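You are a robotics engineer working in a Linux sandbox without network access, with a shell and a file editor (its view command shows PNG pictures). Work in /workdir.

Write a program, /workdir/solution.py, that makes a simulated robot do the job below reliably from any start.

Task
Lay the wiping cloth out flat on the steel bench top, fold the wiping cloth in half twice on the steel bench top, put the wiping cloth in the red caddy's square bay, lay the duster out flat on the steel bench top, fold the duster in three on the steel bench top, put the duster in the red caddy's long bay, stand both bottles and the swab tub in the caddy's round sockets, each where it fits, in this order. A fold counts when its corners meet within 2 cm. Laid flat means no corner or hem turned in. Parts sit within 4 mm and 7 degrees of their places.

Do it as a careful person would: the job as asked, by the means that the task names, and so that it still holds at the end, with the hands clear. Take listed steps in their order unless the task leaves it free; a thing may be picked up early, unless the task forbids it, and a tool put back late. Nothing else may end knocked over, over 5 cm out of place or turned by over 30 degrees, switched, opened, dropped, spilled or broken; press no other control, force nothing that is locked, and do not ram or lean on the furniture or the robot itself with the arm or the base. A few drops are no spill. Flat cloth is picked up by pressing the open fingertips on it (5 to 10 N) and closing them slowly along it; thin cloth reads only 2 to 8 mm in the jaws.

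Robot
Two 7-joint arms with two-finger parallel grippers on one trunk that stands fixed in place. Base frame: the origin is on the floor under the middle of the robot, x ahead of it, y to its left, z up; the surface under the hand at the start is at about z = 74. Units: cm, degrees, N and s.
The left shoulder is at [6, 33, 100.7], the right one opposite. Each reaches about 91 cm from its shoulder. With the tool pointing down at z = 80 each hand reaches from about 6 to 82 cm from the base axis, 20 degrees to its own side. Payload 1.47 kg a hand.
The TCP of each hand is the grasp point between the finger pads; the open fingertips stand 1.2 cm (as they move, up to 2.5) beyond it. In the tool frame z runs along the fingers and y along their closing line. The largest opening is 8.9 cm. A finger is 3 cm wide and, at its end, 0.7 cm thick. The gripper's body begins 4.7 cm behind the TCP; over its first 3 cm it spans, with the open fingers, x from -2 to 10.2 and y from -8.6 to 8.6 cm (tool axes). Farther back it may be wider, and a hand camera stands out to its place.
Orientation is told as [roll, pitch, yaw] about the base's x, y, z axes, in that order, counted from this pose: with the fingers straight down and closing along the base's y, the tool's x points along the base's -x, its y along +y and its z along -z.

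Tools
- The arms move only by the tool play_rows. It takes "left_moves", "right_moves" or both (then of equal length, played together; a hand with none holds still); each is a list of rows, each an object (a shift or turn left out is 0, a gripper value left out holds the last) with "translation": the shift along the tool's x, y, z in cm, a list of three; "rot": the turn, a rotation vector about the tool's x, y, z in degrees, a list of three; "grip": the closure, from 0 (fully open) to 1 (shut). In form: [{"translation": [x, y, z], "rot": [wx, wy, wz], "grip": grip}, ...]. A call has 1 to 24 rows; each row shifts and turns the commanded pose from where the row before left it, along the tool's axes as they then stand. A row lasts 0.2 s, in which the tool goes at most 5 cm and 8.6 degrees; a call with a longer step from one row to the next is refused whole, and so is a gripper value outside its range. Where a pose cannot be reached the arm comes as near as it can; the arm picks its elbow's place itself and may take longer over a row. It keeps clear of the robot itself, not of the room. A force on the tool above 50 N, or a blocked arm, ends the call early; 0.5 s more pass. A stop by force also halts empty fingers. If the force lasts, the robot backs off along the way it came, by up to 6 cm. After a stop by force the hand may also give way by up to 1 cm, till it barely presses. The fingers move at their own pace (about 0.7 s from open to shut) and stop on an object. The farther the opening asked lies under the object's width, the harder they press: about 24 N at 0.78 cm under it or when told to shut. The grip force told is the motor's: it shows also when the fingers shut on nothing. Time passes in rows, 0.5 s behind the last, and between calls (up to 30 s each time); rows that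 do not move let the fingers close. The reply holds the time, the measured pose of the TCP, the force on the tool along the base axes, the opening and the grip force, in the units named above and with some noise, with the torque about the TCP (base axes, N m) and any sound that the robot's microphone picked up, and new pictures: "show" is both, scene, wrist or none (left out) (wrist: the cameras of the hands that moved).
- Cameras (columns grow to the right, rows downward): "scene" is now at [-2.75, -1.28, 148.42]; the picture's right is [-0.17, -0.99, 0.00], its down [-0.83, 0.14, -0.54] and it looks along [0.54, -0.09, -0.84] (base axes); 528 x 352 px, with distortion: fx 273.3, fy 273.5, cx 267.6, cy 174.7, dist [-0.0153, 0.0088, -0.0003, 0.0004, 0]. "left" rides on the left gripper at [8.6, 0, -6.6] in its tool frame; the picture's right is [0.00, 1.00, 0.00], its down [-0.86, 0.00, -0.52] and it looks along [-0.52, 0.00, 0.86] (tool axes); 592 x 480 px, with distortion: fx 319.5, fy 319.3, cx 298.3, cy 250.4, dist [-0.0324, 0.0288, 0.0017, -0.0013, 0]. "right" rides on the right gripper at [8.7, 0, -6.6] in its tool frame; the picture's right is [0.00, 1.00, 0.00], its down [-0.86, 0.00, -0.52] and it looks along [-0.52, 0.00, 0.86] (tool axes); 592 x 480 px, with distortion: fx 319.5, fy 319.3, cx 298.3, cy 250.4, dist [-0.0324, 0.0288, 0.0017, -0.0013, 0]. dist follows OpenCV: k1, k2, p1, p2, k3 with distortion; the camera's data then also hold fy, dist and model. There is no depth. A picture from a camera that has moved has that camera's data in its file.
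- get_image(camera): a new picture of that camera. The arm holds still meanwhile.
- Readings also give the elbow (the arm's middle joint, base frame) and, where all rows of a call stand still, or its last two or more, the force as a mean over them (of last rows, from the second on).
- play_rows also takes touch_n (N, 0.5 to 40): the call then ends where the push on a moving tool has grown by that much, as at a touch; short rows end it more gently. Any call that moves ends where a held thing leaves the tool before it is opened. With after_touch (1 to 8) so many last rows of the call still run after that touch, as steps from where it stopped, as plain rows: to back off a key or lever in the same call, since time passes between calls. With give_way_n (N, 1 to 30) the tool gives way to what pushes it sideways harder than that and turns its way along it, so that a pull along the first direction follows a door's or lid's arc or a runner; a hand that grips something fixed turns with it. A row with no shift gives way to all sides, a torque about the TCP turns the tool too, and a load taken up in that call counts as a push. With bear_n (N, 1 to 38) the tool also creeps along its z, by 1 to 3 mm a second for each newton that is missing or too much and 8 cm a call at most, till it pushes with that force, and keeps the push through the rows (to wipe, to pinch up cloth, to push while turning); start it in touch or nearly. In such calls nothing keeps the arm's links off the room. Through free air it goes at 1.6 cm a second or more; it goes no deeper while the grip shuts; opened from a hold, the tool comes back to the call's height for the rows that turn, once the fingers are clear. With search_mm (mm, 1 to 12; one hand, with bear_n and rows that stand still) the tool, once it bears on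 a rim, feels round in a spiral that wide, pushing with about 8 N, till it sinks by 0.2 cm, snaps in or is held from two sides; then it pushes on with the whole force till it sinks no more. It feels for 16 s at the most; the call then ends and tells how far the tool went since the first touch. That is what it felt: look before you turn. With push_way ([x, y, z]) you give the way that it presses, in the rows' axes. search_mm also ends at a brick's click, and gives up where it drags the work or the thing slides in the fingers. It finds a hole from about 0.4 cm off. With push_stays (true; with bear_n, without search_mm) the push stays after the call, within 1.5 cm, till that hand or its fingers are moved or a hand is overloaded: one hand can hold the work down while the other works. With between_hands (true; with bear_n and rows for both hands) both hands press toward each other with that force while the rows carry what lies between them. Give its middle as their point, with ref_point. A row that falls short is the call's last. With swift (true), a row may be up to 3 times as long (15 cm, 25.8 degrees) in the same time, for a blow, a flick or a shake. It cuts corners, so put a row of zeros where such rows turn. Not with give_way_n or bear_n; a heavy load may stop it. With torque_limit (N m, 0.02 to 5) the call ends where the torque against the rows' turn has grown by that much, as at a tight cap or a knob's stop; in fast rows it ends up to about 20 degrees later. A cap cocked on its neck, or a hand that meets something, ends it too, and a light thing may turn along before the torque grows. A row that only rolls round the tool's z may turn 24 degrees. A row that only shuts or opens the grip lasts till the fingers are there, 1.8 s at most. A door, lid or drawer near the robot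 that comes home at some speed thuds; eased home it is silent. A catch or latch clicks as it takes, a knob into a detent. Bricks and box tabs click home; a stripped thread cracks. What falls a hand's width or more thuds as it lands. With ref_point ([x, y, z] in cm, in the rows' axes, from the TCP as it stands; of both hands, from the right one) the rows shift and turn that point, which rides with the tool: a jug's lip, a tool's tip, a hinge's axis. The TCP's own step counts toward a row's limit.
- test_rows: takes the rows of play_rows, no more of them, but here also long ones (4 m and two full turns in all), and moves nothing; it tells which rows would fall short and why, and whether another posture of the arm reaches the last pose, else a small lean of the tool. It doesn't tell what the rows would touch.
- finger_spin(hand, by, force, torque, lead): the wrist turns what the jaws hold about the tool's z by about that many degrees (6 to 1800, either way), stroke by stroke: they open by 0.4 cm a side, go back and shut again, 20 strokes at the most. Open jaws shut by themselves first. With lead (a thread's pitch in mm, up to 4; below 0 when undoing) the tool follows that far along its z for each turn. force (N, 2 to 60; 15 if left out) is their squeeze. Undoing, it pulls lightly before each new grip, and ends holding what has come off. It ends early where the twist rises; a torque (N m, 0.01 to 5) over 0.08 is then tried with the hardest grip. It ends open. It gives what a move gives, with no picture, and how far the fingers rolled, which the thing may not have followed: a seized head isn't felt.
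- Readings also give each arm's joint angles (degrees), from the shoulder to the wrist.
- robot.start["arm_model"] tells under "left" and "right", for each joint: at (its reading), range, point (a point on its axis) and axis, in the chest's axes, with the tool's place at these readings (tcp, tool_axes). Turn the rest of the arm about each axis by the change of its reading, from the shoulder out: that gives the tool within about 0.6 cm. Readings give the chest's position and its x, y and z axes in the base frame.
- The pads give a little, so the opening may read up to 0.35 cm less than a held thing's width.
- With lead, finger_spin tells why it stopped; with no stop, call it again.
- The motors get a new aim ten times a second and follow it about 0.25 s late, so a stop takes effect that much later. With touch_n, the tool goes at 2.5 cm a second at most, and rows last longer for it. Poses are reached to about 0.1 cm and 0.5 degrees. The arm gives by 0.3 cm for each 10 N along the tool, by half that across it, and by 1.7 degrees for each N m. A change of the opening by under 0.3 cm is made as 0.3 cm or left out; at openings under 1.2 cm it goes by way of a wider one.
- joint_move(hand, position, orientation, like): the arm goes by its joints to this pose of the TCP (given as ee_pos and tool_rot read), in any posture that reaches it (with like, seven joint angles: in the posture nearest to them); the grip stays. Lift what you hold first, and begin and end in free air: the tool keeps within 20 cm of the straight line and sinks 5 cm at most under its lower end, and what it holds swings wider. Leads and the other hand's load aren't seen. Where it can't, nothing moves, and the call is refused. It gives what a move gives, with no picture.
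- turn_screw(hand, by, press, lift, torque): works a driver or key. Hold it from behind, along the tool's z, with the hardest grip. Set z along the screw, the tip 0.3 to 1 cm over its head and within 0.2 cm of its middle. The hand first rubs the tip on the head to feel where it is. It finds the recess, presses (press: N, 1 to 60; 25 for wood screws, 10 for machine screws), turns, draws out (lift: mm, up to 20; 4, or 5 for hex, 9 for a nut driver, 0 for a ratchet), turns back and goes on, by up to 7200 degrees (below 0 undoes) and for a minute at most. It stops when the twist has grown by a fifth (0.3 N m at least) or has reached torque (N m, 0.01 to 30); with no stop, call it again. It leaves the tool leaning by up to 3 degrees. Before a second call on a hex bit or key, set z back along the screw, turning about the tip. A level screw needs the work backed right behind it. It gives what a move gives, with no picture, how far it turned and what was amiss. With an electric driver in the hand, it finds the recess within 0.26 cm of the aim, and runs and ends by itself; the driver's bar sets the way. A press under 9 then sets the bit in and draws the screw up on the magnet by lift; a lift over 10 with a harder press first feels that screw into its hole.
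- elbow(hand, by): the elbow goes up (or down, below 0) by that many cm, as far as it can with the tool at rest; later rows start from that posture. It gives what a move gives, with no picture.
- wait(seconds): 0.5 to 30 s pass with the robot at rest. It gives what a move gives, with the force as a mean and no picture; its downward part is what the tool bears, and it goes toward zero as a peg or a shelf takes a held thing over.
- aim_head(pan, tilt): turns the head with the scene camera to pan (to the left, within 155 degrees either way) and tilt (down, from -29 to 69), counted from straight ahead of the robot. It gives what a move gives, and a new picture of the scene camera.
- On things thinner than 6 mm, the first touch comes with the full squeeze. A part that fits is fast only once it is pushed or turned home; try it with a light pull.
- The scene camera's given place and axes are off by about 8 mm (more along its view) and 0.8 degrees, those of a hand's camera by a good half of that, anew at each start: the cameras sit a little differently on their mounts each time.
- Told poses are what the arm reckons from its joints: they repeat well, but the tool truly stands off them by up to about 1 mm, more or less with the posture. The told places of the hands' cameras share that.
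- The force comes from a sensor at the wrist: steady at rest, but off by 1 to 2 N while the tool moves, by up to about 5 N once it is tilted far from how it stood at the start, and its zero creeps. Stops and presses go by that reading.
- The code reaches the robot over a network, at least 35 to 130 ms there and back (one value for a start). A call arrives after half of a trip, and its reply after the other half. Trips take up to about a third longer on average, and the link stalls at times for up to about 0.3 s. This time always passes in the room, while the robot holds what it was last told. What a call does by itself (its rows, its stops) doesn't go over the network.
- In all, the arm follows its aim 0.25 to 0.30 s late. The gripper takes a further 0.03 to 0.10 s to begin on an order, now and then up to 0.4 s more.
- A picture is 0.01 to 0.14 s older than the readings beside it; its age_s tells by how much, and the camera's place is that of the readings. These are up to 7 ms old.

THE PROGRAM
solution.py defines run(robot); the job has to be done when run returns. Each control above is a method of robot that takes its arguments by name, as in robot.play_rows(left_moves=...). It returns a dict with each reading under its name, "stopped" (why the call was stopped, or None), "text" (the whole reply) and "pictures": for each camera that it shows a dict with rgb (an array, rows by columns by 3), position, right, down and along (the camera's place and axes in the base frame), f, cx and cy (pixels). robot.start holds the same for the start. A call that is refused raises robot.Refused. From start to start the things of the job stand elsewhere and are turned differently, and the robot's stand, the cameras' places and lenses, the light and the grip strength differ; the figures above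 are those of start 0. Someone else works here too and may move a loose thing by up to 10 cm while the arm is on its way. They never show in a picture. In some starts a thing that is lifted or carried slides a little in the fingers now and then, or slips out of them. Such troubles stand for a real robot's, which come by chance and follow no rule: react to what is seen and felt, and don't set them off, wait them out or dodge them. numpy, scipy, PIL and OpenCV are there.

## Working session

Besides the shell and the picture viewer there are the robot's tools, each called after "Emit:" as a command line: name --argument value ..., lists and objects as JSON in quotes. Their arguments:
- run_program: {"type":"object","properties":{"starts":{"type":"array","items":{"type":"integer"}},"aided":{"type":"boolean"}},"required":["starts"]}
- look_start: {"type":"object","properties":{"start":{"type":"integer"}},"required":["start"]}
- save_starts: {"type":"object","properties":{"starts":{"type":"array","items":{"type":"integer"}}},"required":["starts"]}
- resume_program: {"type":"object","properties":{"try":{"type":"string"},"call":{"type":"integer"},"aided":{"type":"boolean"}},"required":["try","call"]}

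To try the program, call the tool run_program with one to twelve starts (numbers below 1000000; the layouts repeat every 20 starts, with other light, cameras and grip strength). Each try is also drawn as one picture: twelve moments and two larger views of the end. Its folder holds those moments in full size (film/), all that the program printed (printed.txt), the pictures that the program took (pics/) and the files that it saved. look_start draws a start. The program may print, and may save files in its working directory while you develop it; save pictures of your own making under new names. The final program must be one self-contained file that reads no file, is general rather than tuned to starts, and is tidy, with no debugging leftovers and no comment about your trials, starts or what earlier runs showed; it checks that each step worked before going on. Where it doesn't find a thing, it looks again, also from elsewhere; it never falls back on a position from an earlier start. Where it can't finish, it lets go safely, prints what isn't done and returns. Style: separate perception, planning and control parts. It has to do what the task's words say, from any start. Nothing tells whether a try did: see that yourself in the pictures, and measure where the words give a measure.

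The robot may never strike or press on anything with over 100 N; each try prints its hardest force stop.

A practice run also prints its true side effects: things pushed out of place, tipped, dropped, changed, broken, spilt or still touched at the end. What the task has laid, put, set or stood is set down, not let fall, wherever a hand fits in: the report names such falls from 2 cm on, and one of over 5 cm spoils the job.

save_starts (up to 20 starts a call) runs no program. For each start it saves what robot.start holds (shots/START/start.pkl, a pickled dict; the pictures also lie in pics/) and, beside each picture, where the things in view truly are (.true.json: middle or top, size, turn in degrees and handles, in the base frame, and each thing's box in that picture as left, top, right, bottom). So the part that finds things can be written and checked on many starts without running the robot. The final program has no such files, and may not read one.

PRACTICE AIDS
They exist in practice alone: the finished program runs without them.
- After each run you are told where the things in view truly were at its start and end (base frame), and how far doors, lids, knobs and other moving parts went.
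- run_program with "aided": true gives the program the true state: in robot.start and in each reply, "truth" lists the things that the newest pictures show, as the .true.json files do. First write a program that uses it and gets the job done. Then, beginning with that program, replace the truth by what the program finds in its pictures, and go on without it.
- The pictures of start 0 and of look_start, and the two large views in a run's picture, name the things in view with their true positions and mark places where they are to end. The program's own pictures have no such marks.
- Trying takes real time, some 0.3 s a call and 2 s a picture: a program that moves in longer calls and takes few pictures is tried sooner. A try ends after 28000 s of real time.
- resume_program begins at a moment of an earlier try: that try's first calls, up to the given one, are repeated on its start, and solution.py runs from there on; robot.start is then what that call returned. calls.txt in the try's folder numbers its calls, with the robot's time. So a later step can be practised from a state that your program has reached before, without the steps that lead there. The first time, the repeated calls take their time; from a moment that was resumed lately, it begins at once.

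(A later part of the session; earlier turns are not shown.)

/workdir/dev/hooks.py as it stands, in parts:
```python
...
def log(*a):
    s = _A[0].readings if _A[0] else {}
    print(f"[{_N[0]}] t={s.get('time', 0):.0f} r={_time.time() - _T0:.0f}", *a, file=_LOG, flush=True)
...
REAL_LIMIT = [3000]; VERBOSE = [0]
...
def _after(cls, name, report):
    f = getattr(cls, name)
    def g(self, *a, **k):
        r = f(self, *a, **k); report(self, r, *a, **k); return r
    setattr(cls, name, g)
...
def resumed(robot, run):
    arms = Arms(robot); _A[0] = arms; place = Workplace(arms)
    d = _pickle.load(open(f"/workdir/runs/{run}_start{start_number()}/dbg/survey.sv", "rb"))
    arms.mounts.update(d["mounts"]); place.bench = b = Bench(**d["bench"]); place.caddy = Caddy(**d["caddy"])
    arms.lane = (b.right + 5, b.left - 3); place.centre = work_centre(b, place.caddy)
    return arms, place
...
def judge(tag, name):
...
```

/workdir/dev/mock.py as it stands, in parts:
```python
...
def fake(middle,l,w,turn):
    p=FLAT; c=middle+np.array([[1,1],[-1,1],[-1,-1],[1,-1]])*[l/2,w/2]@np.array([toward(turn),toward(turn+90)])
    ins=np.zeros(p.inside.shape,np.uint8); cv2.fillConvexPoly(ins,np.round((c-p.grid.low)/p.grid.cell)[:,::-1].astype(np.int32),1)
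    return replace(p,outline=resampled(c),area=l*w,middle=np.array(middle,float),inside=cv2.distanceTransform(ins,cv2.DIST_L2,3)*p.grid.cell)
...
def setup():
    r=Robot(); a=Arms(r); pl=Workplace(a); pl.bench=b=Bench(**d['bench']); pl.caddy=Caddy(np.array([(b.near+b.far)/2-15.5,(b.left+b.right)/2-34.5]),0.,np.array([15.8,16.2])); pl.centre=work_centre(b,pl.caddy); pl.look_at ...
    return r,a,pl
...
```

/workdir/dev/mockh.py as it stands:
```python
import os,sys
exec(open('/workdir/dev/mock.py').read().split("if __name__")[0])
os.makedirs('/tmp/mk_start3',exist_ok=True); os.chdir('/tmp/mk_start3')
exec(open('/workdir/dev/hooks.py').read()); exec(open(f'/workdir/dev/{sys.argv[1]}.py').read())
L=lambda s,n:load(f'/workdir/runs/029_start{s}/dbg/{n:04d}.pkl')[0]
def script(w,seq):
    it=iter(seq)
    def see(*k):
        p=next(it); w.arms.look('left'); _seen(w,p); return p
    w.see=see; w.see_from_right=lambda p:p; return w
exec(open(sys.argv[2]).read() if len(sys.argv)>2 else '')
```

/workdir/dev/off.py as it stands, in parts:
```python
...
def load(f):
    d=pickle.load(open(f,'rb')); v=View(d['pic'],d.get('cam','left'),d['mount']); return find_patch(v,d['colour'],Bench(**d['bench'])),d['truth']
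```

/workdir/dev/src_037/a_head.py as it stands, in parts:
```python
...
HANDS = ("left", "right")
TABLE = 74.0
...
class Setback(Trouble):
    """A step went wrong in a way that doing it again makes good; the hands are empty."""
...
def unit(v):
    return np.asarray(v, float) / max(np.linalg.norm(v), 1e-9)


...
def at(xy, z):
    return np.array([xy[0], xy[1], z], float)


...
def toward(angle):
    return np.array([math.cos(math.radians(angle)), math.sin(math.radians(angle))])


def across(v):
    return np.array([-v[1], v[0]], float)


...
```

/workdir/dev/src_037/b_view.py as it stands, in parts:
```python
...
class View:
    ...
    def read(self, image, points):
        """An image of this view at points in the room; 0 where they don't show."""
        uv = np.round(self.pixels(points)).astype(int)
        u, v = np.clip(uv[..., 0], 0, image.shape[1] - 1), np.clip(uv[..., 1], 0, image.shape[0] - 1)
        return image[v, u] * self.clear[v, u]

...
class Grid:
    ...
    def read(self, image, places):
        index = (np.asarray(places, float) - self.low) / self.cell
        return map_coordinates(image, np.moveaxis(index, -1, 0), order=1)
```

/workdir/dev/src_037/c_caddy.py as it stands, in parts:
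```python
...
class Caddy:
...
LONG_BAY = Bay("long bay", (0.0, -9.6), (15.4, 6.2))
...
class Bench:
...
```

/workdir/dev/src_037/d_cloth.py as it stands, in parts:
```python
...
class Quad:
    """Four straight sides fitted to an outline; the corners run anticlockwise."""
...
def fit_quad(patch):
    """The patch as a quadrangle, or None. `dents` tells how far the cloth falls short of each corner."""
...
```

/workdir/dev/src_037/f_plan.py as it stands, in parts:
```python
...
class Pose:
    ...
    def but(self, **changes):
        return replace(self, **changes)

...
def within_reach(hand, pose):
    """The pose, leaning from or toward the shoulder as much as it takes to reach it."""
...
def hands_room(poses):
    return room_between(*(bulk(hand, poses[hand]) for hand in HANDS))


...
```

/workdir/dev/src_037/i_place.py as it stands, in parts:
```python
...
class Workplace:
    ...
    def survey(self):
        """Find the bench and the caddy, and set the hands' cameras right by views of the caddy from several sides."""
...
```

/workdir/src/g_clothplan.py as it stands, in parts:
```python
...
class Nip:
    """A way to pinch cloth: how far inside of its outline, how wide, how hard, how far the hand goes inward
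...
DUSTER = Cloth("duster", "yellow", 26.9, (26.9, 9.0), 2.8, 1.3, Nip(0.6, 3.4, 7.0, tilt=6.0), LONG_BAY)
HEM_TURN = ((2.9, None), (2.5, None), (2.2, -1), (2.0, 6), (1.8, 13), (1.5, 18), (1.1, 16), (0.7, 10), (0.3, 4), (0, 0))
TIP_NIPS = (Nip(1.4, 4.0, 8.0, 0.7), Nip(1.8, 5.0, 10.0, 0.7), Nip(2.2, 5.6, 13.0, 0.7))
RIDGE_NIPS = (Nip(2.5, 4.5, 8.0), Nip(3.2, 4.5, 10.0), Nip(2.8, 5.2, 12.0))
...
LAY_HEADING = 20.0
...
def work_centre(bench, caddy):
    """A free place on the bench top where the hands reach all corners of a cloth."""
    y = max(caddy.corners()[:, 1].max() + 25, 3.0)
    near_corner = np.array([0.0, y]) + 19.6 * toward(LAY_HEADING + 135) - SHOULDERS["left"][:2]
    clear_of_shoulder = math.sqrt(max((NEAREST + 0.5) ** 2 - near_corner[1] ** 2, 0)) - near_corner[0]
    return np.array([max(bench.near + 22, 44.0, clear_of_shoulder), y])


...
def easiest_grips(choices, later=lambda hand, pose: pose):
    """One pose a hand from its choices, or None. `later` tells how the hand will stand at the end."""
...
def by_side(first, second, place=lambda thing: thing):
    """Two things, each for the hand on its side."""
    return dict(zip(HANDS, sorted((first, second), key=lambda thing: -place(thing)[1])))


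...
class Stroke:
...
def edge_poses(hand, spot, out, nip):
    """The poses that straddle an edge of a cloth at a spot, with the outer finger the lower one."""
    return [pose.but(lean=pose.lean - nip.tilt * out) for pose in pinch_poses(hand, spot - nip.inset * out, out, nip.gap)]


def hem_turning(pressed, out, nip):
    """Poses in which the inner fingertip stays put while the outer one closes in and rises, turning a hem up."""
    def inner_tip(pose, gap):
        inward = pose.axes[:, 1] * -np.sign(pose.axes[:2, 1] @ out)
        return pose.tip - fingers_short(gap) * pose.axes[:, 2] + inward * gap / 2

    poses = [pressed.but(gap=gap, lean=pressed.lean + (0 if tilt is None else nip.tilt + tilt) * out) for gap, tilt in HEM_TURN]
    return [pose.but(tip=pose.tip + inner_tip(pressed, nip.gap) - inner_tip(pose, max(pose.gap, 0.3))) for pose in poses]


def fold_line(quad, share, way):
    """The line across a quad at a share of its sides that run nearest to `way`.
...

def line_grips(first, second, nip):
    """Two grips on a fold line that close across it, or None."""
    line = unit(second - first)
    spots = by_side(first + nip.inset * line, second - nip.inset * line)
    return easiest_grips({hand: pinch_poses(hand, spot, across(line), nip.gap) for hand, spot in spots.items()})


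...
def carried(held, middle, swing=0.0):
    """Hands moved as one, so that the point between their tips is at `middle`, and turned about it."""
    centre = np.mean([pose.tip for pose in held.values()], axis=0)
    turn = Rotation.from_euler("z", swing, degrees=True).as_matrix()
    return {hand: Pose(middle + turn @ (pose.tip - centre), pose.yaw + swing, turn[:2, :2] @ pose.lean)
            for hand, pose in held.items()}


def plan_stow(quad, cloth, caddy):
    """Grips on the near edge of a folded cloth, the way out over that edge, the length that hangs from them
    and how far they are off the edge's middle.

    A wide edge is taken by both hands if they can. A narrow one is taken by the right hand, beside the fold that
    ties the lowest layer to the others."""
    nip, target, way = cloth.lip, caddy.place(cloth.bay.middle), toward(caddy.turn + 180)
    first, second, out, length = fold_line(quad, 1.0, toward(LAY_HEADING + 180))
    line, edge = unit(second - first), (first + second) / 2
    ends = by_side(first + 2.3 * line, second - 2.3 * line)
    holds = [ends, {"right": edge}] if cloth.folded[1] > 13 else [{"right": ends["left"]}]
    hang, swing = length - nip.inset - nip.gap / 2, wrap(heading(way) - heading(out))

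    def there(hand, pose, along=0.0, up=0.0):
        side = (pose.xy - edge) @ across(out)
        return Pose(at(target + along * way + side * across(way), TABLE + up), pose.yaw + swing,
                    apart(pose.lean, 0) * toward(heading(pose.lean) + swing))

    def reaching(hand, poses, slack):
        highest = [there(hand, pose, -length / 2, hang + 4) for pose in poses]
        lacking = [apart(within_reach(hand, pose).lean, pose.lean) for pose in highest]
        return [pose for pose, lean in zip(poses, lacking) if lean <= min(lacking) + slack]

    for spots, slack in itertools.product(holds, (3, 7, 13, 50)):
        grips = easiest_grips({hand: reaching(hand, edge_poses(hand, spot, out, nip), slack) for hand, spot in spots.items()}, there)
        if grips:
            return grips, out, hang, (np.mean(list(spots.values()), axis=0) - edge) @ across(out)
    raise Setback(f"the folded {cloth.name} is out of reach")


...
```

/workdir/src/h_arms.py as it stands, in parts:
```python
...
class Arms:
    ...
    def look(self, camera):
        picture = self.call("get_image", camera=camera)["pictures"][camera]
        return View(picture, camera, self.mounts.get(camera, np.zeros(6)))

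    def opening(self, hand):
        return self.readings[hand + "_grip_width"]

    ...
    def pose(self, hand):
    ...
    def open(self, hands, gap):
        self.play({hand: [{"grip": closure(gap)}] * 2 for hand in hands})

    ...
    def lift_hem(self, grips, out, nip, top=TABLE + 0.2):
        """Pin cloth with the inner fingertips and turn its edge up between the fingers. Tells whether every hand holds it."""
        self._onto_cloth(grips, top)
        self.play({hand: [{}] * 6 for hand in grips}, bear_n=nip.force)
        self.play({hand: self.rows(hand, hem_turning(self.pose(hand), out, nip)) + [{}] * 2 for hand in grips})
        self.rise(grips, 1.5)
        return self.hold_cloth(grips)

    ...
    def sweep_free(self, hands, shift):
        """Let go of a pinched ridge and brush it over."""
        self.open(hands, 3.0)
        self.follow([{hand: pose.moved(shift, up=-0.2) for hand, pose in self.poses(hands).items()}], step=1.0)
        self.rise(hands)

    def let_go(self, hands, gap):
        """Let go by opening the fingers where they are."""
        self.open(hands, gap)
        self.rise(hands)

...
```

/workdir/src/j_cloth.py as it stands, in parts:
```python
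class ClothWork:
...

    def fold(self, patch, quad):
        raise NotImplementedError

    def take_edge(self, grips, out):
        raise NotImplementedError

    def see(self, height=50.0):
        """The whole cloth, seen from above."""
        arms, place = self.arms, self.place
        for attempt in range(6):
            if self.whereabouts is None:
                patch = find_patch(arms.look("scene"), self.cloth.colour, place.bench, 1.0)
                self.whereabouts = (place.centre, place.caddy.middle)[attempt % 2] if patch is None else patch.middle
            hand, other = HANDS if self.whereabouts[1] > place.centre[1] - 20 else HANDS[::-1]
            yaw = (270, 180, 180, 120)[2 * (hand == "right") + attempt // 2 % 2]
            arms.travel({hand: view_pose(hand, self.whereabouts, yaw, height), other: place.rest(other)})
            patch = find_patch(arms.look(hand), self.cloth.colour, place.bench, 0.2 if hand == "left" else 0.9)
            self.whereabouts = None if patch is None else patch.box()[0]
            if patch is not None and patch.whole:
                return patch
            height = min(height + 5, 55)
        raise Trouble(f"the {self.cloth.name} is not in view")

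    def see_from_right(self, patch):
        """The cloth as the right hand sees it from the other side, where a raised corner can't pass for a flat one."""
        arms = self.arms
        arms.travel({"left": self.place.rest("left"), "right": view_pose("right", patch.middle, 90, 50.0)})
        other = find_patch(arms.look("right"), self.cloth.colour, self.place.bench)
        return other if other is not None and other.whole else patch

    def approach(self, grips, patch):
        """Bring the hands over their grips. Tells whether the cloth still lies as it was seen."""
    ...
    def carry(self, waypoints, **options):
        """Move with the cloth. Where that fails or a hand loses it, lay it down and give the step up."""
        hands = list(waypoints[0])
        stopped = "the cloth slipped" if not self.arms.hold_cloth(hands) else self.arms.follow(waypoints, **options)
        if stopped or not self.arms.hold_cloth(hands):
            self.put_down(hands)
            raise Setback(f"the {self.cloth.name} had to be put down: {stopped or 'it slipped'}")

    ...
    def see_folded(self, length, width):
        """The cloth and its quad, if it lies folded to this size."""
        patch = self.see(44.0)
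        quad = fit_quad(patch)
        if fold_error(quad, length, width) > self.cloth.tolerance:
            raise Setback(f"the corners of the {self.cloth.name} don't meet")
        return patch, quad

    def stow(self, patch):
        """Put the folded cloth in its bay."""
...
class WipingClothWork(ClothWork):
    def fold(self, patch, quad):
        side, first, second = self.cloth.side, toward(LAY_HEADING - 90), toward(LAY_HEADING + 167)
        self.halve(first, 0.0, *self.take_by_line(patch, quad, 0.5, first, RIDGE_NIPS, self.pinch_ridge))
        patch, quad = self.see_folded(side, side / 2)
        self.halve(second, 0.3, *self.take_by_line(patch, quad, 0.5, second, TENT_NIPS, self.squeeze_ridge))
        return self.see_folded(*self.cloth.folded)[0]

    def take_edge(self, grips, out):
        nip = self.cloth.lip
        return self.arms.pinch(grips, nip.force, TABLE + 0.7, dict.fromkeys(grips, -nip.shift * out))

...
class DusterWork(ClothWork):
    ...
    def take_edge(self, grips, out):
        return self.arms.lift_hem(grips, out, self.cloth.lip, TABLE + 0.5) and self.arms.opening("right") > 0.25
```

View /workdir/pics/m.png

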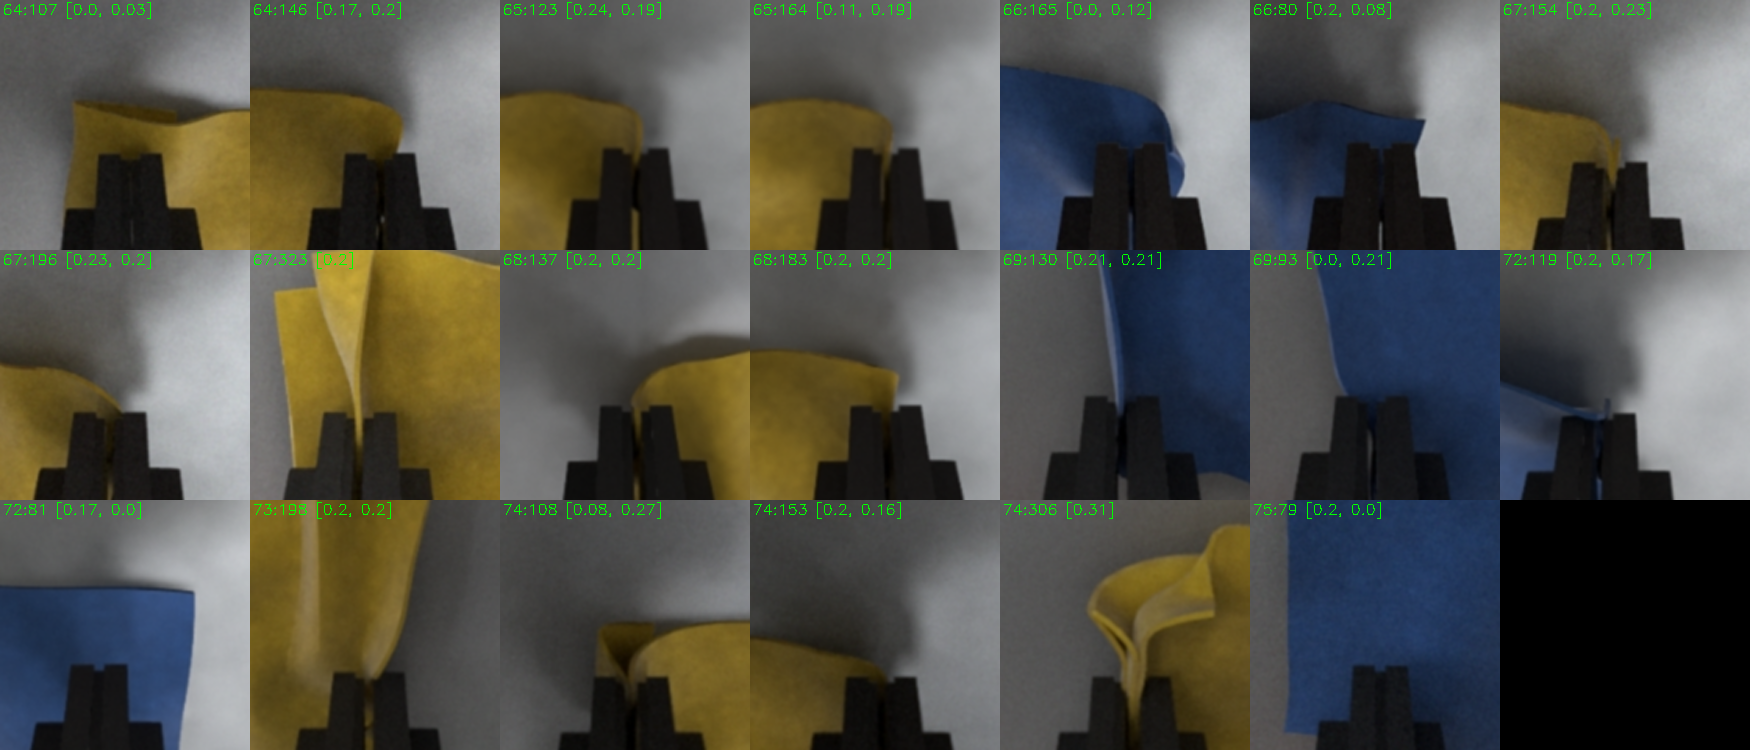

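```bash
cd /workdir; for d in runs/037_start*; do awk -v d=${d#runs/037_start} '/TURN/{t=$NF} /SEE blue/{c="b"} /SEE yellow/{c="y"} /pinched hem/{print d,c,t,substr($0,index($0,"hem")+4)}' $d/log.txt; done | sort -k2,3 | tr '\n' ';'; cat src/d_cloth.py | sed -n 1,189p; cat src/i_place.py | sed -n 1,105p
```

```text
66 b late [0.2, 0.08];69 b late [0.21, 0.21];72 b late [0.17, 0.0];72 b late [0.2, 0.2];66 b tested [0.0, 0.12];69 b tested [0.0, 0.21];69 b tested [0.21, 0.21];72 b tested [0.2, 0.17];75 b tested [0.2, 0.0];64 y late [0.0, 0.03];64 y late [0.25, 0.25];65 y late [0.11, 0.19];67 y late [0.23, 0.2];67 y late [0.2];68 y late [0.2, 0.2];74 y late [0.08, 0.27];74 y late [0.23, 0.23];74 y late [0.31];64 y tested [0.17, 0.2];65 y tested [0.19, 0.19];65 y tested [0.24, 0.19];67 y tested [0.2, 0.23];68 y tested [0.2, 0.2];73 y tested [0.2, 0.2];74 y tested [0.2, 0.16];
@dataclass
class Tip:
    """A point that stands out of a cloth's outline. `quality` tells how much it looks like a bare corner."""
    place: np.ndarray
    inward: np.ndarray
    index: int
    quality: float


@dataclass
class Patch:
    """A cloth as seen from above. The outline runs anticlockwise in even steps."""
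    outline: np.ndarray
    area: float
    middle: np.ndarray
    whole: bool
    grid: Grid
    inside: np.ndarray
    creases: np.ndarray
    view: View

    def roughness(self, places):
        """The share of these places that shows a hem, fold or wrinkle."""
        return float(np.mean(self.grid.read(self.creases, places) > 0.09))

    def inner_places(self, depth):
        """Places on the cloth at least so far from its outline, or as far as there are any."""
        return self.grid.places(np.argwhere(self.inside > min(depth, 0.8 * self.inside.max()))[:, ::-1])

    def box(self):
        """Middle, direction of the longer side, length and width of the tightest rectangle."""
        middle, size, turn = cv2.minAreaRect(self.outline.astype(np.float32))
        return np.array(middle), toward(turn if size[0] > size[1] else turn + 90), max(size), min(size)


OUTLINE_STEP = 0.15


def find_patch(view, colour, area, height=0.2):
    """The largest patch of a colour over an area (a Bench), or None."""
    grid = Grid(np.array([area.near, area.right]) - 4, np.array([area.far, area.left]) + 4, OUTLINE_STEP)
    mask, clear, shade = view.from_above([view.coloured(colour), view.clear, np.log(view.bright + 10)],
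                                         grid, TABLE + height)
    mask = (cv2.GaussianBlur(mask, (0, 0), 0.8) > 0.5).astype(np.uint8)
    contours = cv2.findContours(cv2.morphologyEx(mask, cv2.MORPH_CLOSE, disc(2)),
                                cv2.RETR_EXTERNAL, cv2.CHAIN_APPROX_NONE)[0]
    contour = max(contours, key=cv2.contourArea, default=None)
    if contour is None or cv2.contourArea(contour) * grid.cell ** 2 < 45:
        return None
    inside = cv2.drawContours(np.zeros_like(mask), [contour], 0, 1, -1)
    depth = cv2.distanceTransform(inside, cv2.DIST_L2, 3)
    outline = even_outline(grid.places(contour[:, 0]))
    shade = cv2.GaussianBlur(shade, (0, 0), 1.3)
    creases = np.hypot(*np.gradient(shade)) / grid.cell * 0.5 * (depth > 4)
    return Patch(outline=outline, area=float(cv2.contourArea(outline.astype(np.float32))),
                 middle=grid.places(np.argwhere(inside).mean(0)[::-1]),
                 whole=bool(clear[cv2.dilate(inside, disc(2)) > 0].min() > 0.5),
                 grid=grid, inside=depth * grid.cell, creases=creases, view=view)


def even_outline(points):
    """A closed line through the middles of a patch's outer cells, moved out onto its border and evenly spaced."""
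    if cv2.contourArea(points.astype(np.float32), oriented=True) < 0:
        points = points[::-1]
    points = (np.roll(points, 1, 0) + 2 * points + np.roll(points, -1, 0)) / 4
    along = np.roll(points, -2, 0) - np.roll(points, 2, 0)
    points = points + 0.45 * OUTLINE_STEP * along[:, ::-1] * [1, -1] / np.maximum(np.hypot(*along.T), 1e-6)[:, None]
    return resampled(points)


def resampled(points, count=None):
    """Evenly spaced points on a closed line: so many, or else OUTLINE_STEP apart."""
    closed = np.vstack([points, points[:1]])
    length = np.concatenate([[0], np.cumsum(np.hypot(*np.diff(closed, axis=0).T))])
    stops = np.linspace(0, length[-1], count or round(length[-1] / OUTLINE_STEP), endpoint=False)
    return np.column_stack([np.interp(stops, length, closed[:, i]) for i in (0, 1)])


def fit_line(points):
    """A point on the best line, its direction from the first point to the last, and the points' scatter."""
    middle = points.mean(0)
    _, spread, axes = np.linalg.svd(points - middle, full_matrices=False)
    return middle, axes[0] * np.sign(axes[0] @ (points[-1] - points[0]) + 1e-9), spread[1] / math.sqrt(len(points))


def crossing(first, second):
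    (p, u), (q, v) = first[:2], second[:2]
    slant = across(u) @ v
    return p + u * (across(q - p) @ v) / slant if abs(slant) > 0.05 else (p + q) / 2


def find_tips(patch):
    """The points that stand out of the outline, best first."""
    line, count = patch.outline, len(patch.outline)
    reach = round(2.2 / OUTLINE_STEP)
    before, after = np.roll(line, reach, 0) - line, np.roll(line, -reach, 0) - line
    opening = np.degrees(np.arctan2(after[:, 0] * before[:, 1] - after[:, 1] * before[:, 0],
                                    (after * before).sum(1))) % 360
    tips = []
    for i in np.argsort(opening):
        if opening[i] > 150:
            break
        if opening[i] > opening[np.arange(i - reach, i + reach + 1) % count].min():
            continue
        arms = [fit_line(line[(i + way * np.arange(4, 27)) % count]) for way in (1, -1)]
        inward = unit(after[i] / apart(after[i], 0) + before[i] / apart(before[i], 0))
        angle = math.degrees(math.acos(np.clip(arms[0][1] @ arms[1][1], -1, 1)))
        blunt = apart(crossing(*arms), line[i])
        fan = np.array([line[i] + r * toward(heading(inward) + a) for r in np.arange(1.2, 5.5, 0.3)
                        for a in np.linspace(-0.35, 0.35, 9) * min(angle, 100)])
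        corner_like = math.exp(-((angle - 88) / 28) ** 2 - (blunt / 0.9) ** 2 - ((arms[0][2] + arms[1][2]) / 0.22) ** 2)
        quality = corner_like * (1 - 0.6 * min(1.0, 2.5 * patch.roughness(fan))) + 0.002 * (150 - opening[i])
        tips.append(Tip(line[i], inward, int(i), quality))
    return sorted(tips, key=lambda tip: -tip.quality)


@dataclass
class Quad:
    """Four straight sides fitted to an outline; the corners run anticlockwise."""
    corners: np.ndarray
    dents: np.ndarray
    waviness: float

    @property
    def sides(self):
        return np.hypot(*(np.roll(self.corners, -1, 0) - self.corners).T)

    @property
    def middle(self):
        return self.corners.mean(0)

    @property
    def skew(self):
        return abs(apart(self.corners[0], self.corners[2]) - apart(self.corners[1], self.corners[3]))


def fit_quad(patch):
    """The patch as a quadrangle, or None. `dents` tells how far the cloth falls short of each corner."""
    middle, along, length, width = patch.box()
    if patch.area < 0.75 * length * width:
        return None
    corners = middle + (np.array([[1, 1], [-1, 1], [-1, -1], [1, -1]]) * [length / 2, width / 2]) @ [along, across(along)]
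    for band in (3.0, 1.2):
        lines, waviness = [], 0.0
        for a, b in zip(corners, np.roll(corners, -1, 0)):
            share = (patch.outline - a) @ (b - a) / apart(a, b) ** 2
            near = np.abs((patch.outline - a) @ across(unit(b - a))) < band
            points = patch.outline[near & (share > 0.17) & (share < 0.83)]
            if len(points) < 0.4 * apart(a, b) / OUTLINE_STEP:
                return None
            lines.append(fit_line(points))
            waviness = max(waviness, np.abs((points - lines[-1][0]) @ across(lines[-1][1])).max())
        corners = np.array([crossing(lines[k - 1], lines[k]) for k in range(4)])
    dents = np.array([max(0.0, ((patch.outline - corner) @ unit(corners.mean(0) - corner)).min()) for corner in corners])
    return Quad(corners, dents, float(waviness))


def hem_lengths(patch, quad):
    """The distances from tip to tip. A corner that is tucked under shortens one of them, however sharp it looks."""
    tips = np.array([patch.outline[np.argmax(patch.outline @ (corner - quad.middle))] for corner in quad.corners])
    return np.hypot(*(np.roll(tips, -1, 0) - tips).T)


def quad_tips(patch, quad):
    """The tips of a cloth that lies almost open."""
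    tips = []
    for k, (corner, dent) in enumerate(zip(quad.corners, quad.dents)):
        arms = [unit(quad.corners[(k + way) % 4] - corner) for way in (1, -1)]
        inward = unit(arms[0] + arms[1])
        place = corner + max(dent - 0.2, 0) * inward
        fan = [place + r * toward(heading(inward) + a) for r in np.arange(1.2, 5.5, 0.3) for a in range(-30, 31, 10)]
        quality = math.exp(-dent / 2.5 - 4 * abs(arms[0] @ arms[1])) * (1 - 0.6 * min(1.0, 2.5 * patch.roughness(fan)))
        tips.append(Tip(place, inward, int(np.hypot(*(patch.outline - place).T).argmin()), quality))
    return tips


def lies_as_seen(patch, view, colour, spot):
    """Whether a close view of a spot agrees with the patch."""
    along = np.roll(patch.outline, -6, 0) - np.roll(patch.outline, 6, 0)
    inward = along[:, ::-1] * [-1, 1] / np.maximum(np.hypot(*along.T), 1e-6)[:, None]
    near = np.hypot(*(patch.outline - spot).T) < 12
    mask, agreed = view.coloured(colour), []
    for depth in (1.3, -2.0):
        places = (patch.outline + depth * inward)[near]
        places = places[(patch.grid.read(patch.inside, places) > 0.8) == (depth > 0)]
        points = np.column_stack([places, np.full(len(places), TABLE + 0.3)])
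        agreed += list(((view.read(mask, points) > 0) == (depth > 0))[view.read(view.clear, points)])
    return len(agreed) < 20 or np.mean(agreed) > 0.8


# ================================================================ the job

class Workplace:
    """Knows the bench, the caddy, where the containers stand and the free part of the bench top."""

    def __init__(self, arms):
        self.arms = arms
        self.bench = self.caddy = self.centre = None
        self.containers = {}

    def survey(self):
        """Find the bench and the caddy, and set the hands' cameras right by views of the caddy from several sides."""
        arms = self.arms
        out_of_sight = {"left": np.array([32.0, 45.0, 106.0]), "right": np.array([35.0, -40.0, 106.0])}
        arms.move({hand: Pose(tip, middle_yaw(hand, tip) + np.clip(arms.pose(hand).yaw - middle_yaw(hand, tip), -150, 150))
                   for hand, tip in out_of_sight.items()})
        scene, rough, bench = self.overview()
        arms.lane = (bench.right + 5, bench.left - 3)
        views = []
        for shift, yaw, height, lean in (((0, 4), 70, 36, 0), ((8, 0), 180, 28, 0), ((12, 0), 180, 34, 25),
                                         ((0, 4), 180, 36, 0), ((0, 2), 290, 36, 0)):
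            arms.travel({"right": Pose(at(rough.middle + shift, TABLE + height), yaw, np.array([lean, 0.0]), WIDEST)})
            views.append(arms.look("right"))
        arms.travel({"right": Pose(at([32, rough.middle[1] - 5], TABLE + 34), 180)})
        for yaw in (180, 270):
            arms.travel({"left": Pose(at(rough.middle + [2, 30], TABLE + 34), yaw, np.array([0.0, -20.0]), WIDEST)})
            views.append(arms.look("left"))
        self.caddy, mounts = fit_caddy(views, rough, HANDS)
        arms.mounts.update({**mounts, **fit_mount(scene, self.caddy)})
        dx, dy = self.caddy.middle - rough.middle
        self.bench = Bench(bench.near + dx, bench.far + dx, bench.right + dy, bench.left + dy)
        self.centre = work_centre(self.bench, self.caddy)
        for container in CONTAINERS:
            seen = list(filter(None, (find_standing(view, container, self.bench) for view in views)))
            agreed = [one.foot for one, other in itertools.permutations(seen, 2) if one.agrees(other)]
            if agreed:
                self.containers[container] = np.median(agreed, axis=0)

    def overview(self):
        """A view from the head, and the caddy and the bench roughly as it shows them."""
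        for aim in (None, (-12, 57), (-25, 52), (0, 50), (-12, 64)):
            if aim:
                self.arms.call("aim_head", pan=aim[0], tilt=aim[1])
            scene = self.arms.look("scene")
            rough = rough_caddy(scene)
            if rough is not None:
                with contextlib.suppress(Trouble):
                    return scene, rough, find_bench(scene, rough)
        raise Trouble("the caddy and the bench are not in view")

    def rest(self, hand):
        """Where a hand waits."""
        y = max(self.centre[1] + 30, 38) if hand == "left" else min(self.centre[1] - 32, -25)
        return Pose(at([36, y], TABLE + 24), 180 if hand == "right" else 270, gap=WIDEST)

    def search(self, container):
        """Look from one place after another until two views agree on how a container stands or lies."""
        sightings = []
        for shift, lean in (((14, 8), 28), ((14, -8), 28), ((14, 22), 28), ((24, 8), 40), ((24, -8), 40), ((2, 0), 10),
                            ((4, 16), 10), ((4, 32), 10), ((20, 30), 35), ((4, -14), 10)):
            pose = Pose(at(self.caddy.middle + shift, TABLE + 30), 180, np.array([lean, 0.0]), WIDEST)
            self.arms.travel({"left": self.rest("left"), "right": pose})
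            view = self.arms.look("right")
            new = list(filter(None, (find(view, container, self.bench) for find in (find_standing, find_lying))))
            for sighting in new:
                if any(map(sighting.agrees, sightings)):
                    return sighting
            sightings += new
        raise Trouble(f"the {container.name} is not found")

    def free_spots(self):
        """Places near the middle of the bench top with nothing about them."""
        scene = self.arms.look("scene")
        spots = [self.centre + [dx, dy] for dy in (-10, -2, 6) for dx in (4, -4, 12)]
        return [spot for spot in spots if not shows_cloth(scene, spot, 9) and self.caddy.gap(spot)[0] > 10
                and all(apart(spot, other) > 13 for other in self.containers.values())]

    def caddy_has_moved(self):
        return caddy_has_moved(self.arms.look("scene"), self.caddy)

    def look_at_caddy(self):
        """Find the caddy anew, as it may have been moved."""
        for height, yaw in ((42, 180), (48, 150), (48, 210)):
            self.arms.travel({"left": self.rest("left"), "right": view_pose("right", self.caddy.middle, yaw, height)})
            view = self.arms.look("right")
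            for guess in (self.caddy, rough_caddy(view)):
                if guess is not None:
                    with contextlib.suppress(Trouble):
                        self.caddy = fit_caddy([view], replace(guess, half=self.caddy.half))[0]
                        return
        raise Trouble("the caddy is not in view")

    def socket(self, container):
        """The middle of the floor of a container's socket: by its rim from close by, or else by the caddy's outline."""
        for _ in range(2):
            near = self.caddy.place(container.socket)
            self.arms.travel({"left": self.rest("left"), "right": Pose(at(near - [4, 0], TRAVEL_HEIGHT), 180, gap=WIDEST)})
            view = self.arms.look("right")
            seen = find_socket(view, container, near, 0.8)
            if seen is not None and apart(seen, near) < 0.6 and not caddy_has_moved(view, self.caddy):
                return at(seen, CADDY_FLOOR)
            self.look_at_caddy()
        return at(self.caddy.place(container.socket), CADDY_FLOOR)
```

```bash
cd /workdir; cp -r src dev/src_038; python3 - <<'E'
import re
p='src/g_clothplan.py'; s=open(p).read()
s=s.replace('''HEM_TURN = ((2.9, None), (2.5, None), (2.2, -1), (2.0, 6), (1.8, 13), (1.5, 18), (1.1, 16), (0.7, 10), (0.3, 4), (0, 0))
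''','''HEM_TURN = ((2.9, None), (2.5, None), (2.25, None), (2.1, -1), (1.95, 6), (1.8, 13), (1.5, 18), (1.1, 16), (0.7, 10),
            (0.3, 4), (0, 0))
HEM_NIPS = (Nip(0.6, 3.4, 7.0, tilt=3.0), Nip(0.5, 3.6, 10.0, tilt=3.5), Nip(0.7, 3.4, 7.0, tilt=2.5))
''')
s=s.replace('''    poses = [pressed.but(gap=gap, lean=pressed.lean + (0 if tilt is None else nip.tilt + tilt) * out) for gap, tilt in HEM_TURN]
''','''    tilts = [-nip.tilt * (nip.gap + 0.7) / (gap + 0.7) if tilt is None else tilt for gap, tilt in HEM_TURN]
    poses = [pressed.but(gap=gap, lean=pressed.lean + (nip.tilt + tilt) * out) for (gap, _), tilt in zip(HEM_TURN, tilts)]
''')
s=s.replace('''def line_grips(first, second, nip):''','''def hem_grips(first, second, out, nip):
    """Two grips that straddle a hem some way from its ends, or None."""
    line = unit(second - first)
    spots = by_side(first + 4.0 * line, second - 4.0 * line)
    return easiest_grips({hand: edge_poses(hand, spot, out, nip) for hand, spot in spots.items()})


def flap_path(held, way, radius):
    """Poses that carry a hem over in an arc. The hands lean at the end, so that the hem isn't bent there."""
    hinge = np.mean([pose.xy for pose in held.values()], axis=0) + radius * way
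    path = []
    for angle in (150, 125, 105, 90, 75, 60, 45, 30, 15, 0):
        along, up = radius * toward(angle)
        along = along if angle < 90 else 0.85 * along
        poses = carried(held, at(hinge + along * way, TABLE + up + np.interp(angle, [0, 90], [1.3, 0.6])))
        path.append({hand: pose.but(lean=pose.lean - np.interp(angle, [15, 105], [30, 0]) * way) for hand, pose in poses.items()})
    return path


def line_grips(first, second, nip):''')
s=s.replace('''    first, second, out, length = fold_line(quad, 1.0, toward(LAY_HEADING + 180))
''','''    first, second, out, length = fold_line(quad, 1.0, toward(LAY_HEADING + (180 if cloth.folded[1] > 13 else -90)))
''').replace('''else [{"right": ends["left"]}]''','''else [{"right": edge}]''')
open(p,'w').write(s)
p='src/j_cloth.py'; s=open(p).read()
a=s.index('    def fold(self, patch, quad):\n        """Lift the cloth along a third'); b=s.index('    def take_edge(self, grips, out):\n        return self.arms.lift_hem')
s=s[:a]+'''    def fold(self, patch, quad):
        """Fold the near third over and the far third over that, like a letter."""
        side = self.cloth.side
        self.fold_flap(patch, quad, toward(LAY_HEADING + 180), 2 / 3, 0.7)
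        self.fold_flap(*self.see_folded(side, side * 2 / 3), toward(LAY_HEADING), 1.0, 0.3)
        return self.see_folded(*self.cloth.folded)[0]

    def fold_flap(self, patch, quad, out, share, short):
        """Take the hem that faces `out` and lay it down a little short of a share of the cloth's length."""
        arms = self.arms
        for nip in HEM_NIPS * 2:
            first, second, out, length = fold_line(quad, 1.0, out)
            grips = hem_grips(first, second, out, nip)
            if grips is None:
                break
            if self.approach(grips, patch):
                if arms.lift_hem(grips, out, nip) and min(map(arms.opening, HANDS)) > 0.13:
                    pinned = nip.inset + nip.gap / 2
                    self.carry(flap_path(arms.poses(), -out, (share * length - short) / 2 - pinned), step=1.1, turn=5)
                    self.whereabouts = quad.middle - out * share * length / 4
                    return arms.sweep_free(HANDS, -3.0 * out)
                arms.let_go(HANDS, 3.0)
            patch = self.see()
            quad = fit_quad(patch)
            if quad is None:
                break
        raise Setback(f"the hem of the {self.cloth.name} can't be taken")

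'''+s[b:]
s=s.replace('''self.arms.opening("right") > 0.25''','''self.arms.opening("right") > 0.225''')
open(p,'w').write(s)
E
cat > dev/n12.py <<'E'
REAL_LIMIT[0] = 600
def snap(arms, cam, name):
    cv2.imwrite(f"dbg/{name}.png", arms.look(cam).rgb[..., ::-1].astype(np.uint8))
def _lifted(s, r, grips, *a, **k):
    log("pinched", "hem", [s.opening(h) for h in grips]); snap(s, "right", f"g{_N[0]}")
_after(Arms, "lift_hem", _lifted)
def _carried(s, r, wp, **k):
    if k.get("turn") == 4: snap(s.arms, "scene", f"h{_N[0]}"); judge("hang", "duster")
_after(ClothWork, "carry", _carried)
def main(robot):
    arms, place = resumed(robot, "038")
    w = DusterWork(arms, place, DUSTER); w.whereabouts = place.centre
    patch = w.see()
    w.stow(w.fold(patch, fit_quad(patch)))
E
cat > /tmp/t1.py <<'E'
r,a,pl=setup(); _A[0]=a; c=pl.centre
w=DusterWork(a,pl,DUSTER); script(w,[fake(c,26.9,26.9,20),fake(c+4.5*toward(20),17.9,26.9,20),fake(c,9,26.9,20),fake(pl.caddy.place(LONG_BAY.middle),26.9,9,0)]); p=w.see(); w.stow(w.fold(p,fit_quad(p))); print('duster',r.t)
# reach in all layouts
for cx,cy,kx,ky in ((44,3,40.5,-44.5),(44,26.8,40.5,-14.5),(53,21.7,50.5,-19.5),(58,3,55.5,-44.5),(50,16.8,45.5,-24.5),(58,16.8,55.5,-24.5)):
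  for turn in (8,20,32):
    c=np.array([cx,cy],float); pl.caddy=replace(pl.caddy,middle=np.array([kx,ky])); out=[]
    for p,o in ((fake(c,26.9,26.9,turn),200),(fake(c+4.5*toward(turn),17.9,26.9,turn),20)):
        f,s_,ou,l=fold_line(fit_quad(p),1.0,toward(o)); g=hem_grips(f,s_,ou,HEM_NIPS[0])
        if g:
            path=flap_path(g,-ou,6.3); out.append(([(round(q.yaw),q.lean.round()) for q in g.values()],round(min(hands_room({h:within_reach(h,q) for h,q in k.items()}) for k in path),1),[within_reach(h,q).lean.round() for h,q in path[-1].items()]))
        else: out.append(None)
    g=plan_stow(fit_quad(fake(c,9,26.9,turn)),DUSTER,pl.caddy)[0]['right']
    print(cx,cy,turn,out,round(g.yaw),g.lean.round())
E
python3 dev/mockh.py n12 /tmp/t1.py 2>&1 | sed 's/array//g' | tail -22; bash dev/build.sh n12
```

```text
duster 79.4
44 3 8 [([(98, ([3., 0.])), (98, ([3., 0.]))], 2.5, [([-27.,  -4.]), ([-27.,  -4.])]), ([(98, ([-3., -0.])), (98, ([-3., -0.]))], 2.5, [([27.,  4.]), ([27.,  4.])])] 188 [-1.  6.]
44 3 20 [([(110, ([3., 1.])), (110, ([3., 1.]))], 2.5, [([-25.,  -9.]), ([-25.,  -9.])]), ([(110, ([-3., -1.])), (110, ([-3., -1.]))], 2.5, [([25.,  9.]), ([25.,  9.])])] 200 [-2.  6.]
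44 3 32 [([(122, ([3., 2.])), (122, ([3., 2.]))], 2.5, [([-23., -14.]), ([-23., -14.])]), ([(122, ([-3., -2.])), (122, ([-3., -2.]))], 2.5, [([23., 14.]), ([23., 14.])])] 212 [-3.  5.]
44 26.8 8 [([(278, ([3., 0.])), (278, ([3., 0.]))], 2.5, [([-27.,  -4.]), ([-23.,   1.])]), ([(278, ([-3., -0.])), (278, ([-6., 19.]))], 5.7, [([27.,  4.]), ([24., 24.])])] 188 [-1.  6.]
44 26.8 20 [([(290, ([3., 1.])), (290, ([3., 1.]))], 2.5, [([-25.,  -9.]), ([-18.,   0.])]), None] 200 [-2.  6.]
44 26.8 32 [([(122, ([3., 2.])), (122, ([3., 2.]))], 2.5, [([-23., -14.]), ([-11.,  -0.])]), None] 212 [-3.  5.]
53 21.7 8 [([(278, ([3., 0.])), (278, ([3., 0.]))], 2.5, [([-27.,  -4.]), ([-17.,   6.])]), None] 188 [-1.  6.]
53 21.7 20 [([(110, ([3., 1.])), (110, ([3., 1.]))], 2.5, [([-25.,  -9.]), ([-11.,   4.])]), None] 200 [-2.  6.]
53 21.7 32 [([(122, ([3., 2.])), (122, ([3., 2.]))], 2.5, [([-23., -14.]), ([-5.,  2.])]), None] 212 [-3.  5.]
58 3 8 [([(98, ([3., 0.])), (98, ([3., 0.]))], 2.5, [([-27.,  -4.]), ([-25.,  -3.])]), ([(98, ([-3., -0.])), (98, ([-6., 19.]))], 6.8, [([27.,  4.]), ([24., 24.])])] 188 [-1.  6.]
58 3 20 [([(110, ([3., 1.])), (110, ([3., 1.]))], 2.5, [([-25.,  -9.]), ([-18.,  -6.])]), None] 200 [-2.  6.]
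58 3 32 [([(122, ([3., 2.])), (122, ([3., 2.]))], 2.5, [([-23., -14.]), ([-12.,  -9.])]), None] 212 [-3.  5.]
50 16.8 8 [([(278, ([3., 0.])), (278, ([3., 0.]))], 2.5, [([-27.,  -4.]), ([-25.,  -2.])]), ([(278, ([-3., -0.])), (278, ([-5., 11.]))], 4.2, [([27.,  4.]), ([25., 16.])])] 188 [-1.  6.]
50 16.8 20 [([(110, ([3., 1.])), (110, ([3., 1.]))], 2.5, [([-25.,  -9.]), ([-19.,  -4.])]), None] 200 [-2.  6.]
50 16.8 32 [([(122, ([3., 2.])), (122, ([3., 2.]))], 2.5, [([-23., -14.]), ([-12.,  -5.])]), None] 212 [-3.  5.]
58 16.8 8 [([(278, ([3., 0.])), (278, ([3., 0.]))], 2.5, [([-27.,  -4.]), ([-14.,   6.])]), None] 188 [-1.  6.]
58 16.8 20 [([(110, ([3., 1.])), (110, ([3., 1.]))], 2.5, [([-25.,  -9.]), ([-8.,  4.])]), None] 200 [-2.  6.]
58 16.8 32 [([(122, ([3., 2.])), (122, ([3., 2.]))], 2.5, [([-23., -14.]), ([-2.,  1.])]), None] 212 [2. 8.]
```

```bash
cd /workdir; cat > /tmp/t1.py <<'E'
import glob
seen={}
for f in sorted(glob.glob('/workdir/runs/03*_start*/dbg/survey.sv')):
    s=int(f.split('start')[1].split('/')[0])%20; d=pickle.load(open(f,'rb')); seen[s]=(work_centre(Bench(**d['bench']),Caddy(**d['caddy'])),d['bench']['near'],d['caddy']['middle'])
def need(c,turn,o):
    q=Quad(c+np.array([[1,1],[-1,1],[-1,-1],[1,-1]])*13.45@np.array([toward(turn),toward(turn+90)]),np.zeros(4),0.)
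    f,s_,ou,l=fold_line(q,1.0,toward(turn+o)); g=hem_grips(f,s_,ou,HEM_NIPS[0])
    if not g: return ' --'
    path=flap_path(g,-ou,6.3); room=min(hands_room({h:within_reach(h,q) for h,q in k.items()}) for k in path)
    return '%3d'%max(abs(q.lean@across(ou)) for q in g.values())+('!' if room<0.5 else '')
for s,(c,near,k) in sorted(seen.items()):
    print('%2d'%s,c.round(),'%d'%near,k.round(),' | '.join(f'{t}:'+''.join(need(c,t,o) for o in (180,0))+' /'+''.join(need(c,t,o) for o in (90,270)) for t in (0,10,20,30,45)))
E
python3 dev/mockh.py n12 /tmp/t1.py 2>&1 | tail -22
```

```text
 0 [44.  3.] 20 [ 41. -45.] 0:  0  0 /  0!  0! | 10:  0  0 /  6  0! | 20:  0  0 /  6  0 | 30:  0  0 /  0  0 | 45:  0  0 /  0  0
 1 [45. 17.] 15 [ 41. -25.] 0:  0  0 / --  6! | 10:  0  0 / 11  5! | 20:  0  6 /  6  0! | 30:  0 -- /  6  0! | 45:  0 -- /  0  0
 2 [47. 27.] 19 [ 40. -14.] 0:  0 12 / --  6! | 10:  0 -- / --  6! | 20:  0 -- / 12!  6! | 30:  0 -- /  6  0! | 45:  0 -- /  6  0!
 3 [44.  7.] 20 [ 41. -34.] 0:  0  0 /  6!  6! | 10:  0  0 /  6  0! | 20:  0  0 /  6  0! | 30:  0  0 /  0  0 | 45:  0  0 /  0  0
 4 [44.  3.] 20 [ 40. -39.] 0:  0  0 /  0!  0! | 10:  0  0 /  6  0! | 20:  0  0 /  6  0 | 30:  0  0 /  0  0 | 45:  0  0 /  0  0
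 5 [45. 17.] 20 [ 40. -24.] 0:  0  0 / --  6! | 10:  0  0 / 11!  6! | 20:  0  6 /  6  0! | 30:  0 -- /  6  0! | 45:  0 -- /  0  0
 6 [47.  3.] 24 [ 45. -40.] 0:  0  0 /  0!  6! | 10:  0  0 /  6  0! | 20:  0  0 /  6  0! | 30:  0  0 /  0  0 | 45:  0  0 /  0  0
 7 [44.  7.] 20 [ 41. -35.] 0:  0  0 /  6!  6! | 10:  0  0 /  6  0! | 20:  0  0 /  6  0! | 30:  0  0 /  0  0 | 45:  0  0 /  0  0
 8 [44.  7.] 21 [ 40. -35.] 0:  0  0 /  6!  6! | 10:  0  0 /  6  0! | 20:  0  0 /  6  0! | 30:  0  0 /  0  0 | 45:  0  0 /  0  0
 9 [45. 17.] 19 [ 40. -25.] 0:  0  0 / --  6! | 10:  0  0 / 11  5! | 20:  0  5 /  6  0! | 30:  0 -- /  6  0! | 45:  0 -- /  0  0
10 [48. 12.] 25 [ 45. -30.] 0:  0  0 / --  6! | 10:  0  0 / 11  0! | 20:  0  0 /  6  0! | 30:  0 -- /  6  0! | 45:  0 -- /  0  0
11 [58. 12.] 35 [ 55. -29.] 0:  0 20 / -- 20! | 10:  0 -- / 20 12! | 20:  0 -- /  6  6! | 30:  0 -- /  6  6! | 45:  0 -- /  0  6
12 [47.  3.] 24 [ 45. -40.] 0:  0  0 /  0!  6! | 10:  0  0 /  6  0! | 20:  0  0 /  6  0! | 30:  0  0 /  0  0 | 45:  0  0 /  0  0
13 [45. 17.] 20 [ 40. -24.] 0:  0  0 / --  6! | 10:  0  0 / 11!  5! | 20:  0  6 /  6  0! | 30:  0 -- /  6  0! | 45:  0 -- /  0  0
14 [44.  7.] 19 [ 41. -35.] 0:  0  0 /  6!  6! | 10:  0  0 /  6  0! | 20:  0  0 /  6  0! | 30:  0  0 /  0  0 | 45:  0  0 /  0  0
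15 [53. 22.] 31 [ 50. -20.] 0:  0 20 / -- 12! | 10:  0 -- / 20  6! | 20:  0 -- / 12  6! | 30:  0 -- /  6  0! | 45:  0 -- /  5  0
16 [47. 17.] 24 [ 46. -25.] 0:  0  0 / --  6! | 10:  0  0 / 11!  6! | 20:  0 12 /  6  0! | 30:  0 -- /  6  0! | 45:  0 -- /  0  0
17 [47.  7.] 25 [ 46. -34.] 0:  0  0 / 20  6! | 10:  0  0 /  6  0! | 20:  0  0 /  6  0! | 30:  0  0 /  0  0 | 45:  0 12 /  0  0
18 [52.  3.] 29 [ 50. -45.] 0:  0  0 / 20  6! | 10:  0  0 /  6  6! | 20:  0  0 /  6  6! | 30:  0 -- /  0  6 | 45:  0 -- /  0  0
19 [48.  3.] 25 [ 45. -39.] 0:  0  0 /  6!  6! | 10:  0  0 /  6  0! | 20:  0  0 /  6  0! | 30:  0  0 /  0  0 | 45:  0  0 /  0  0
```

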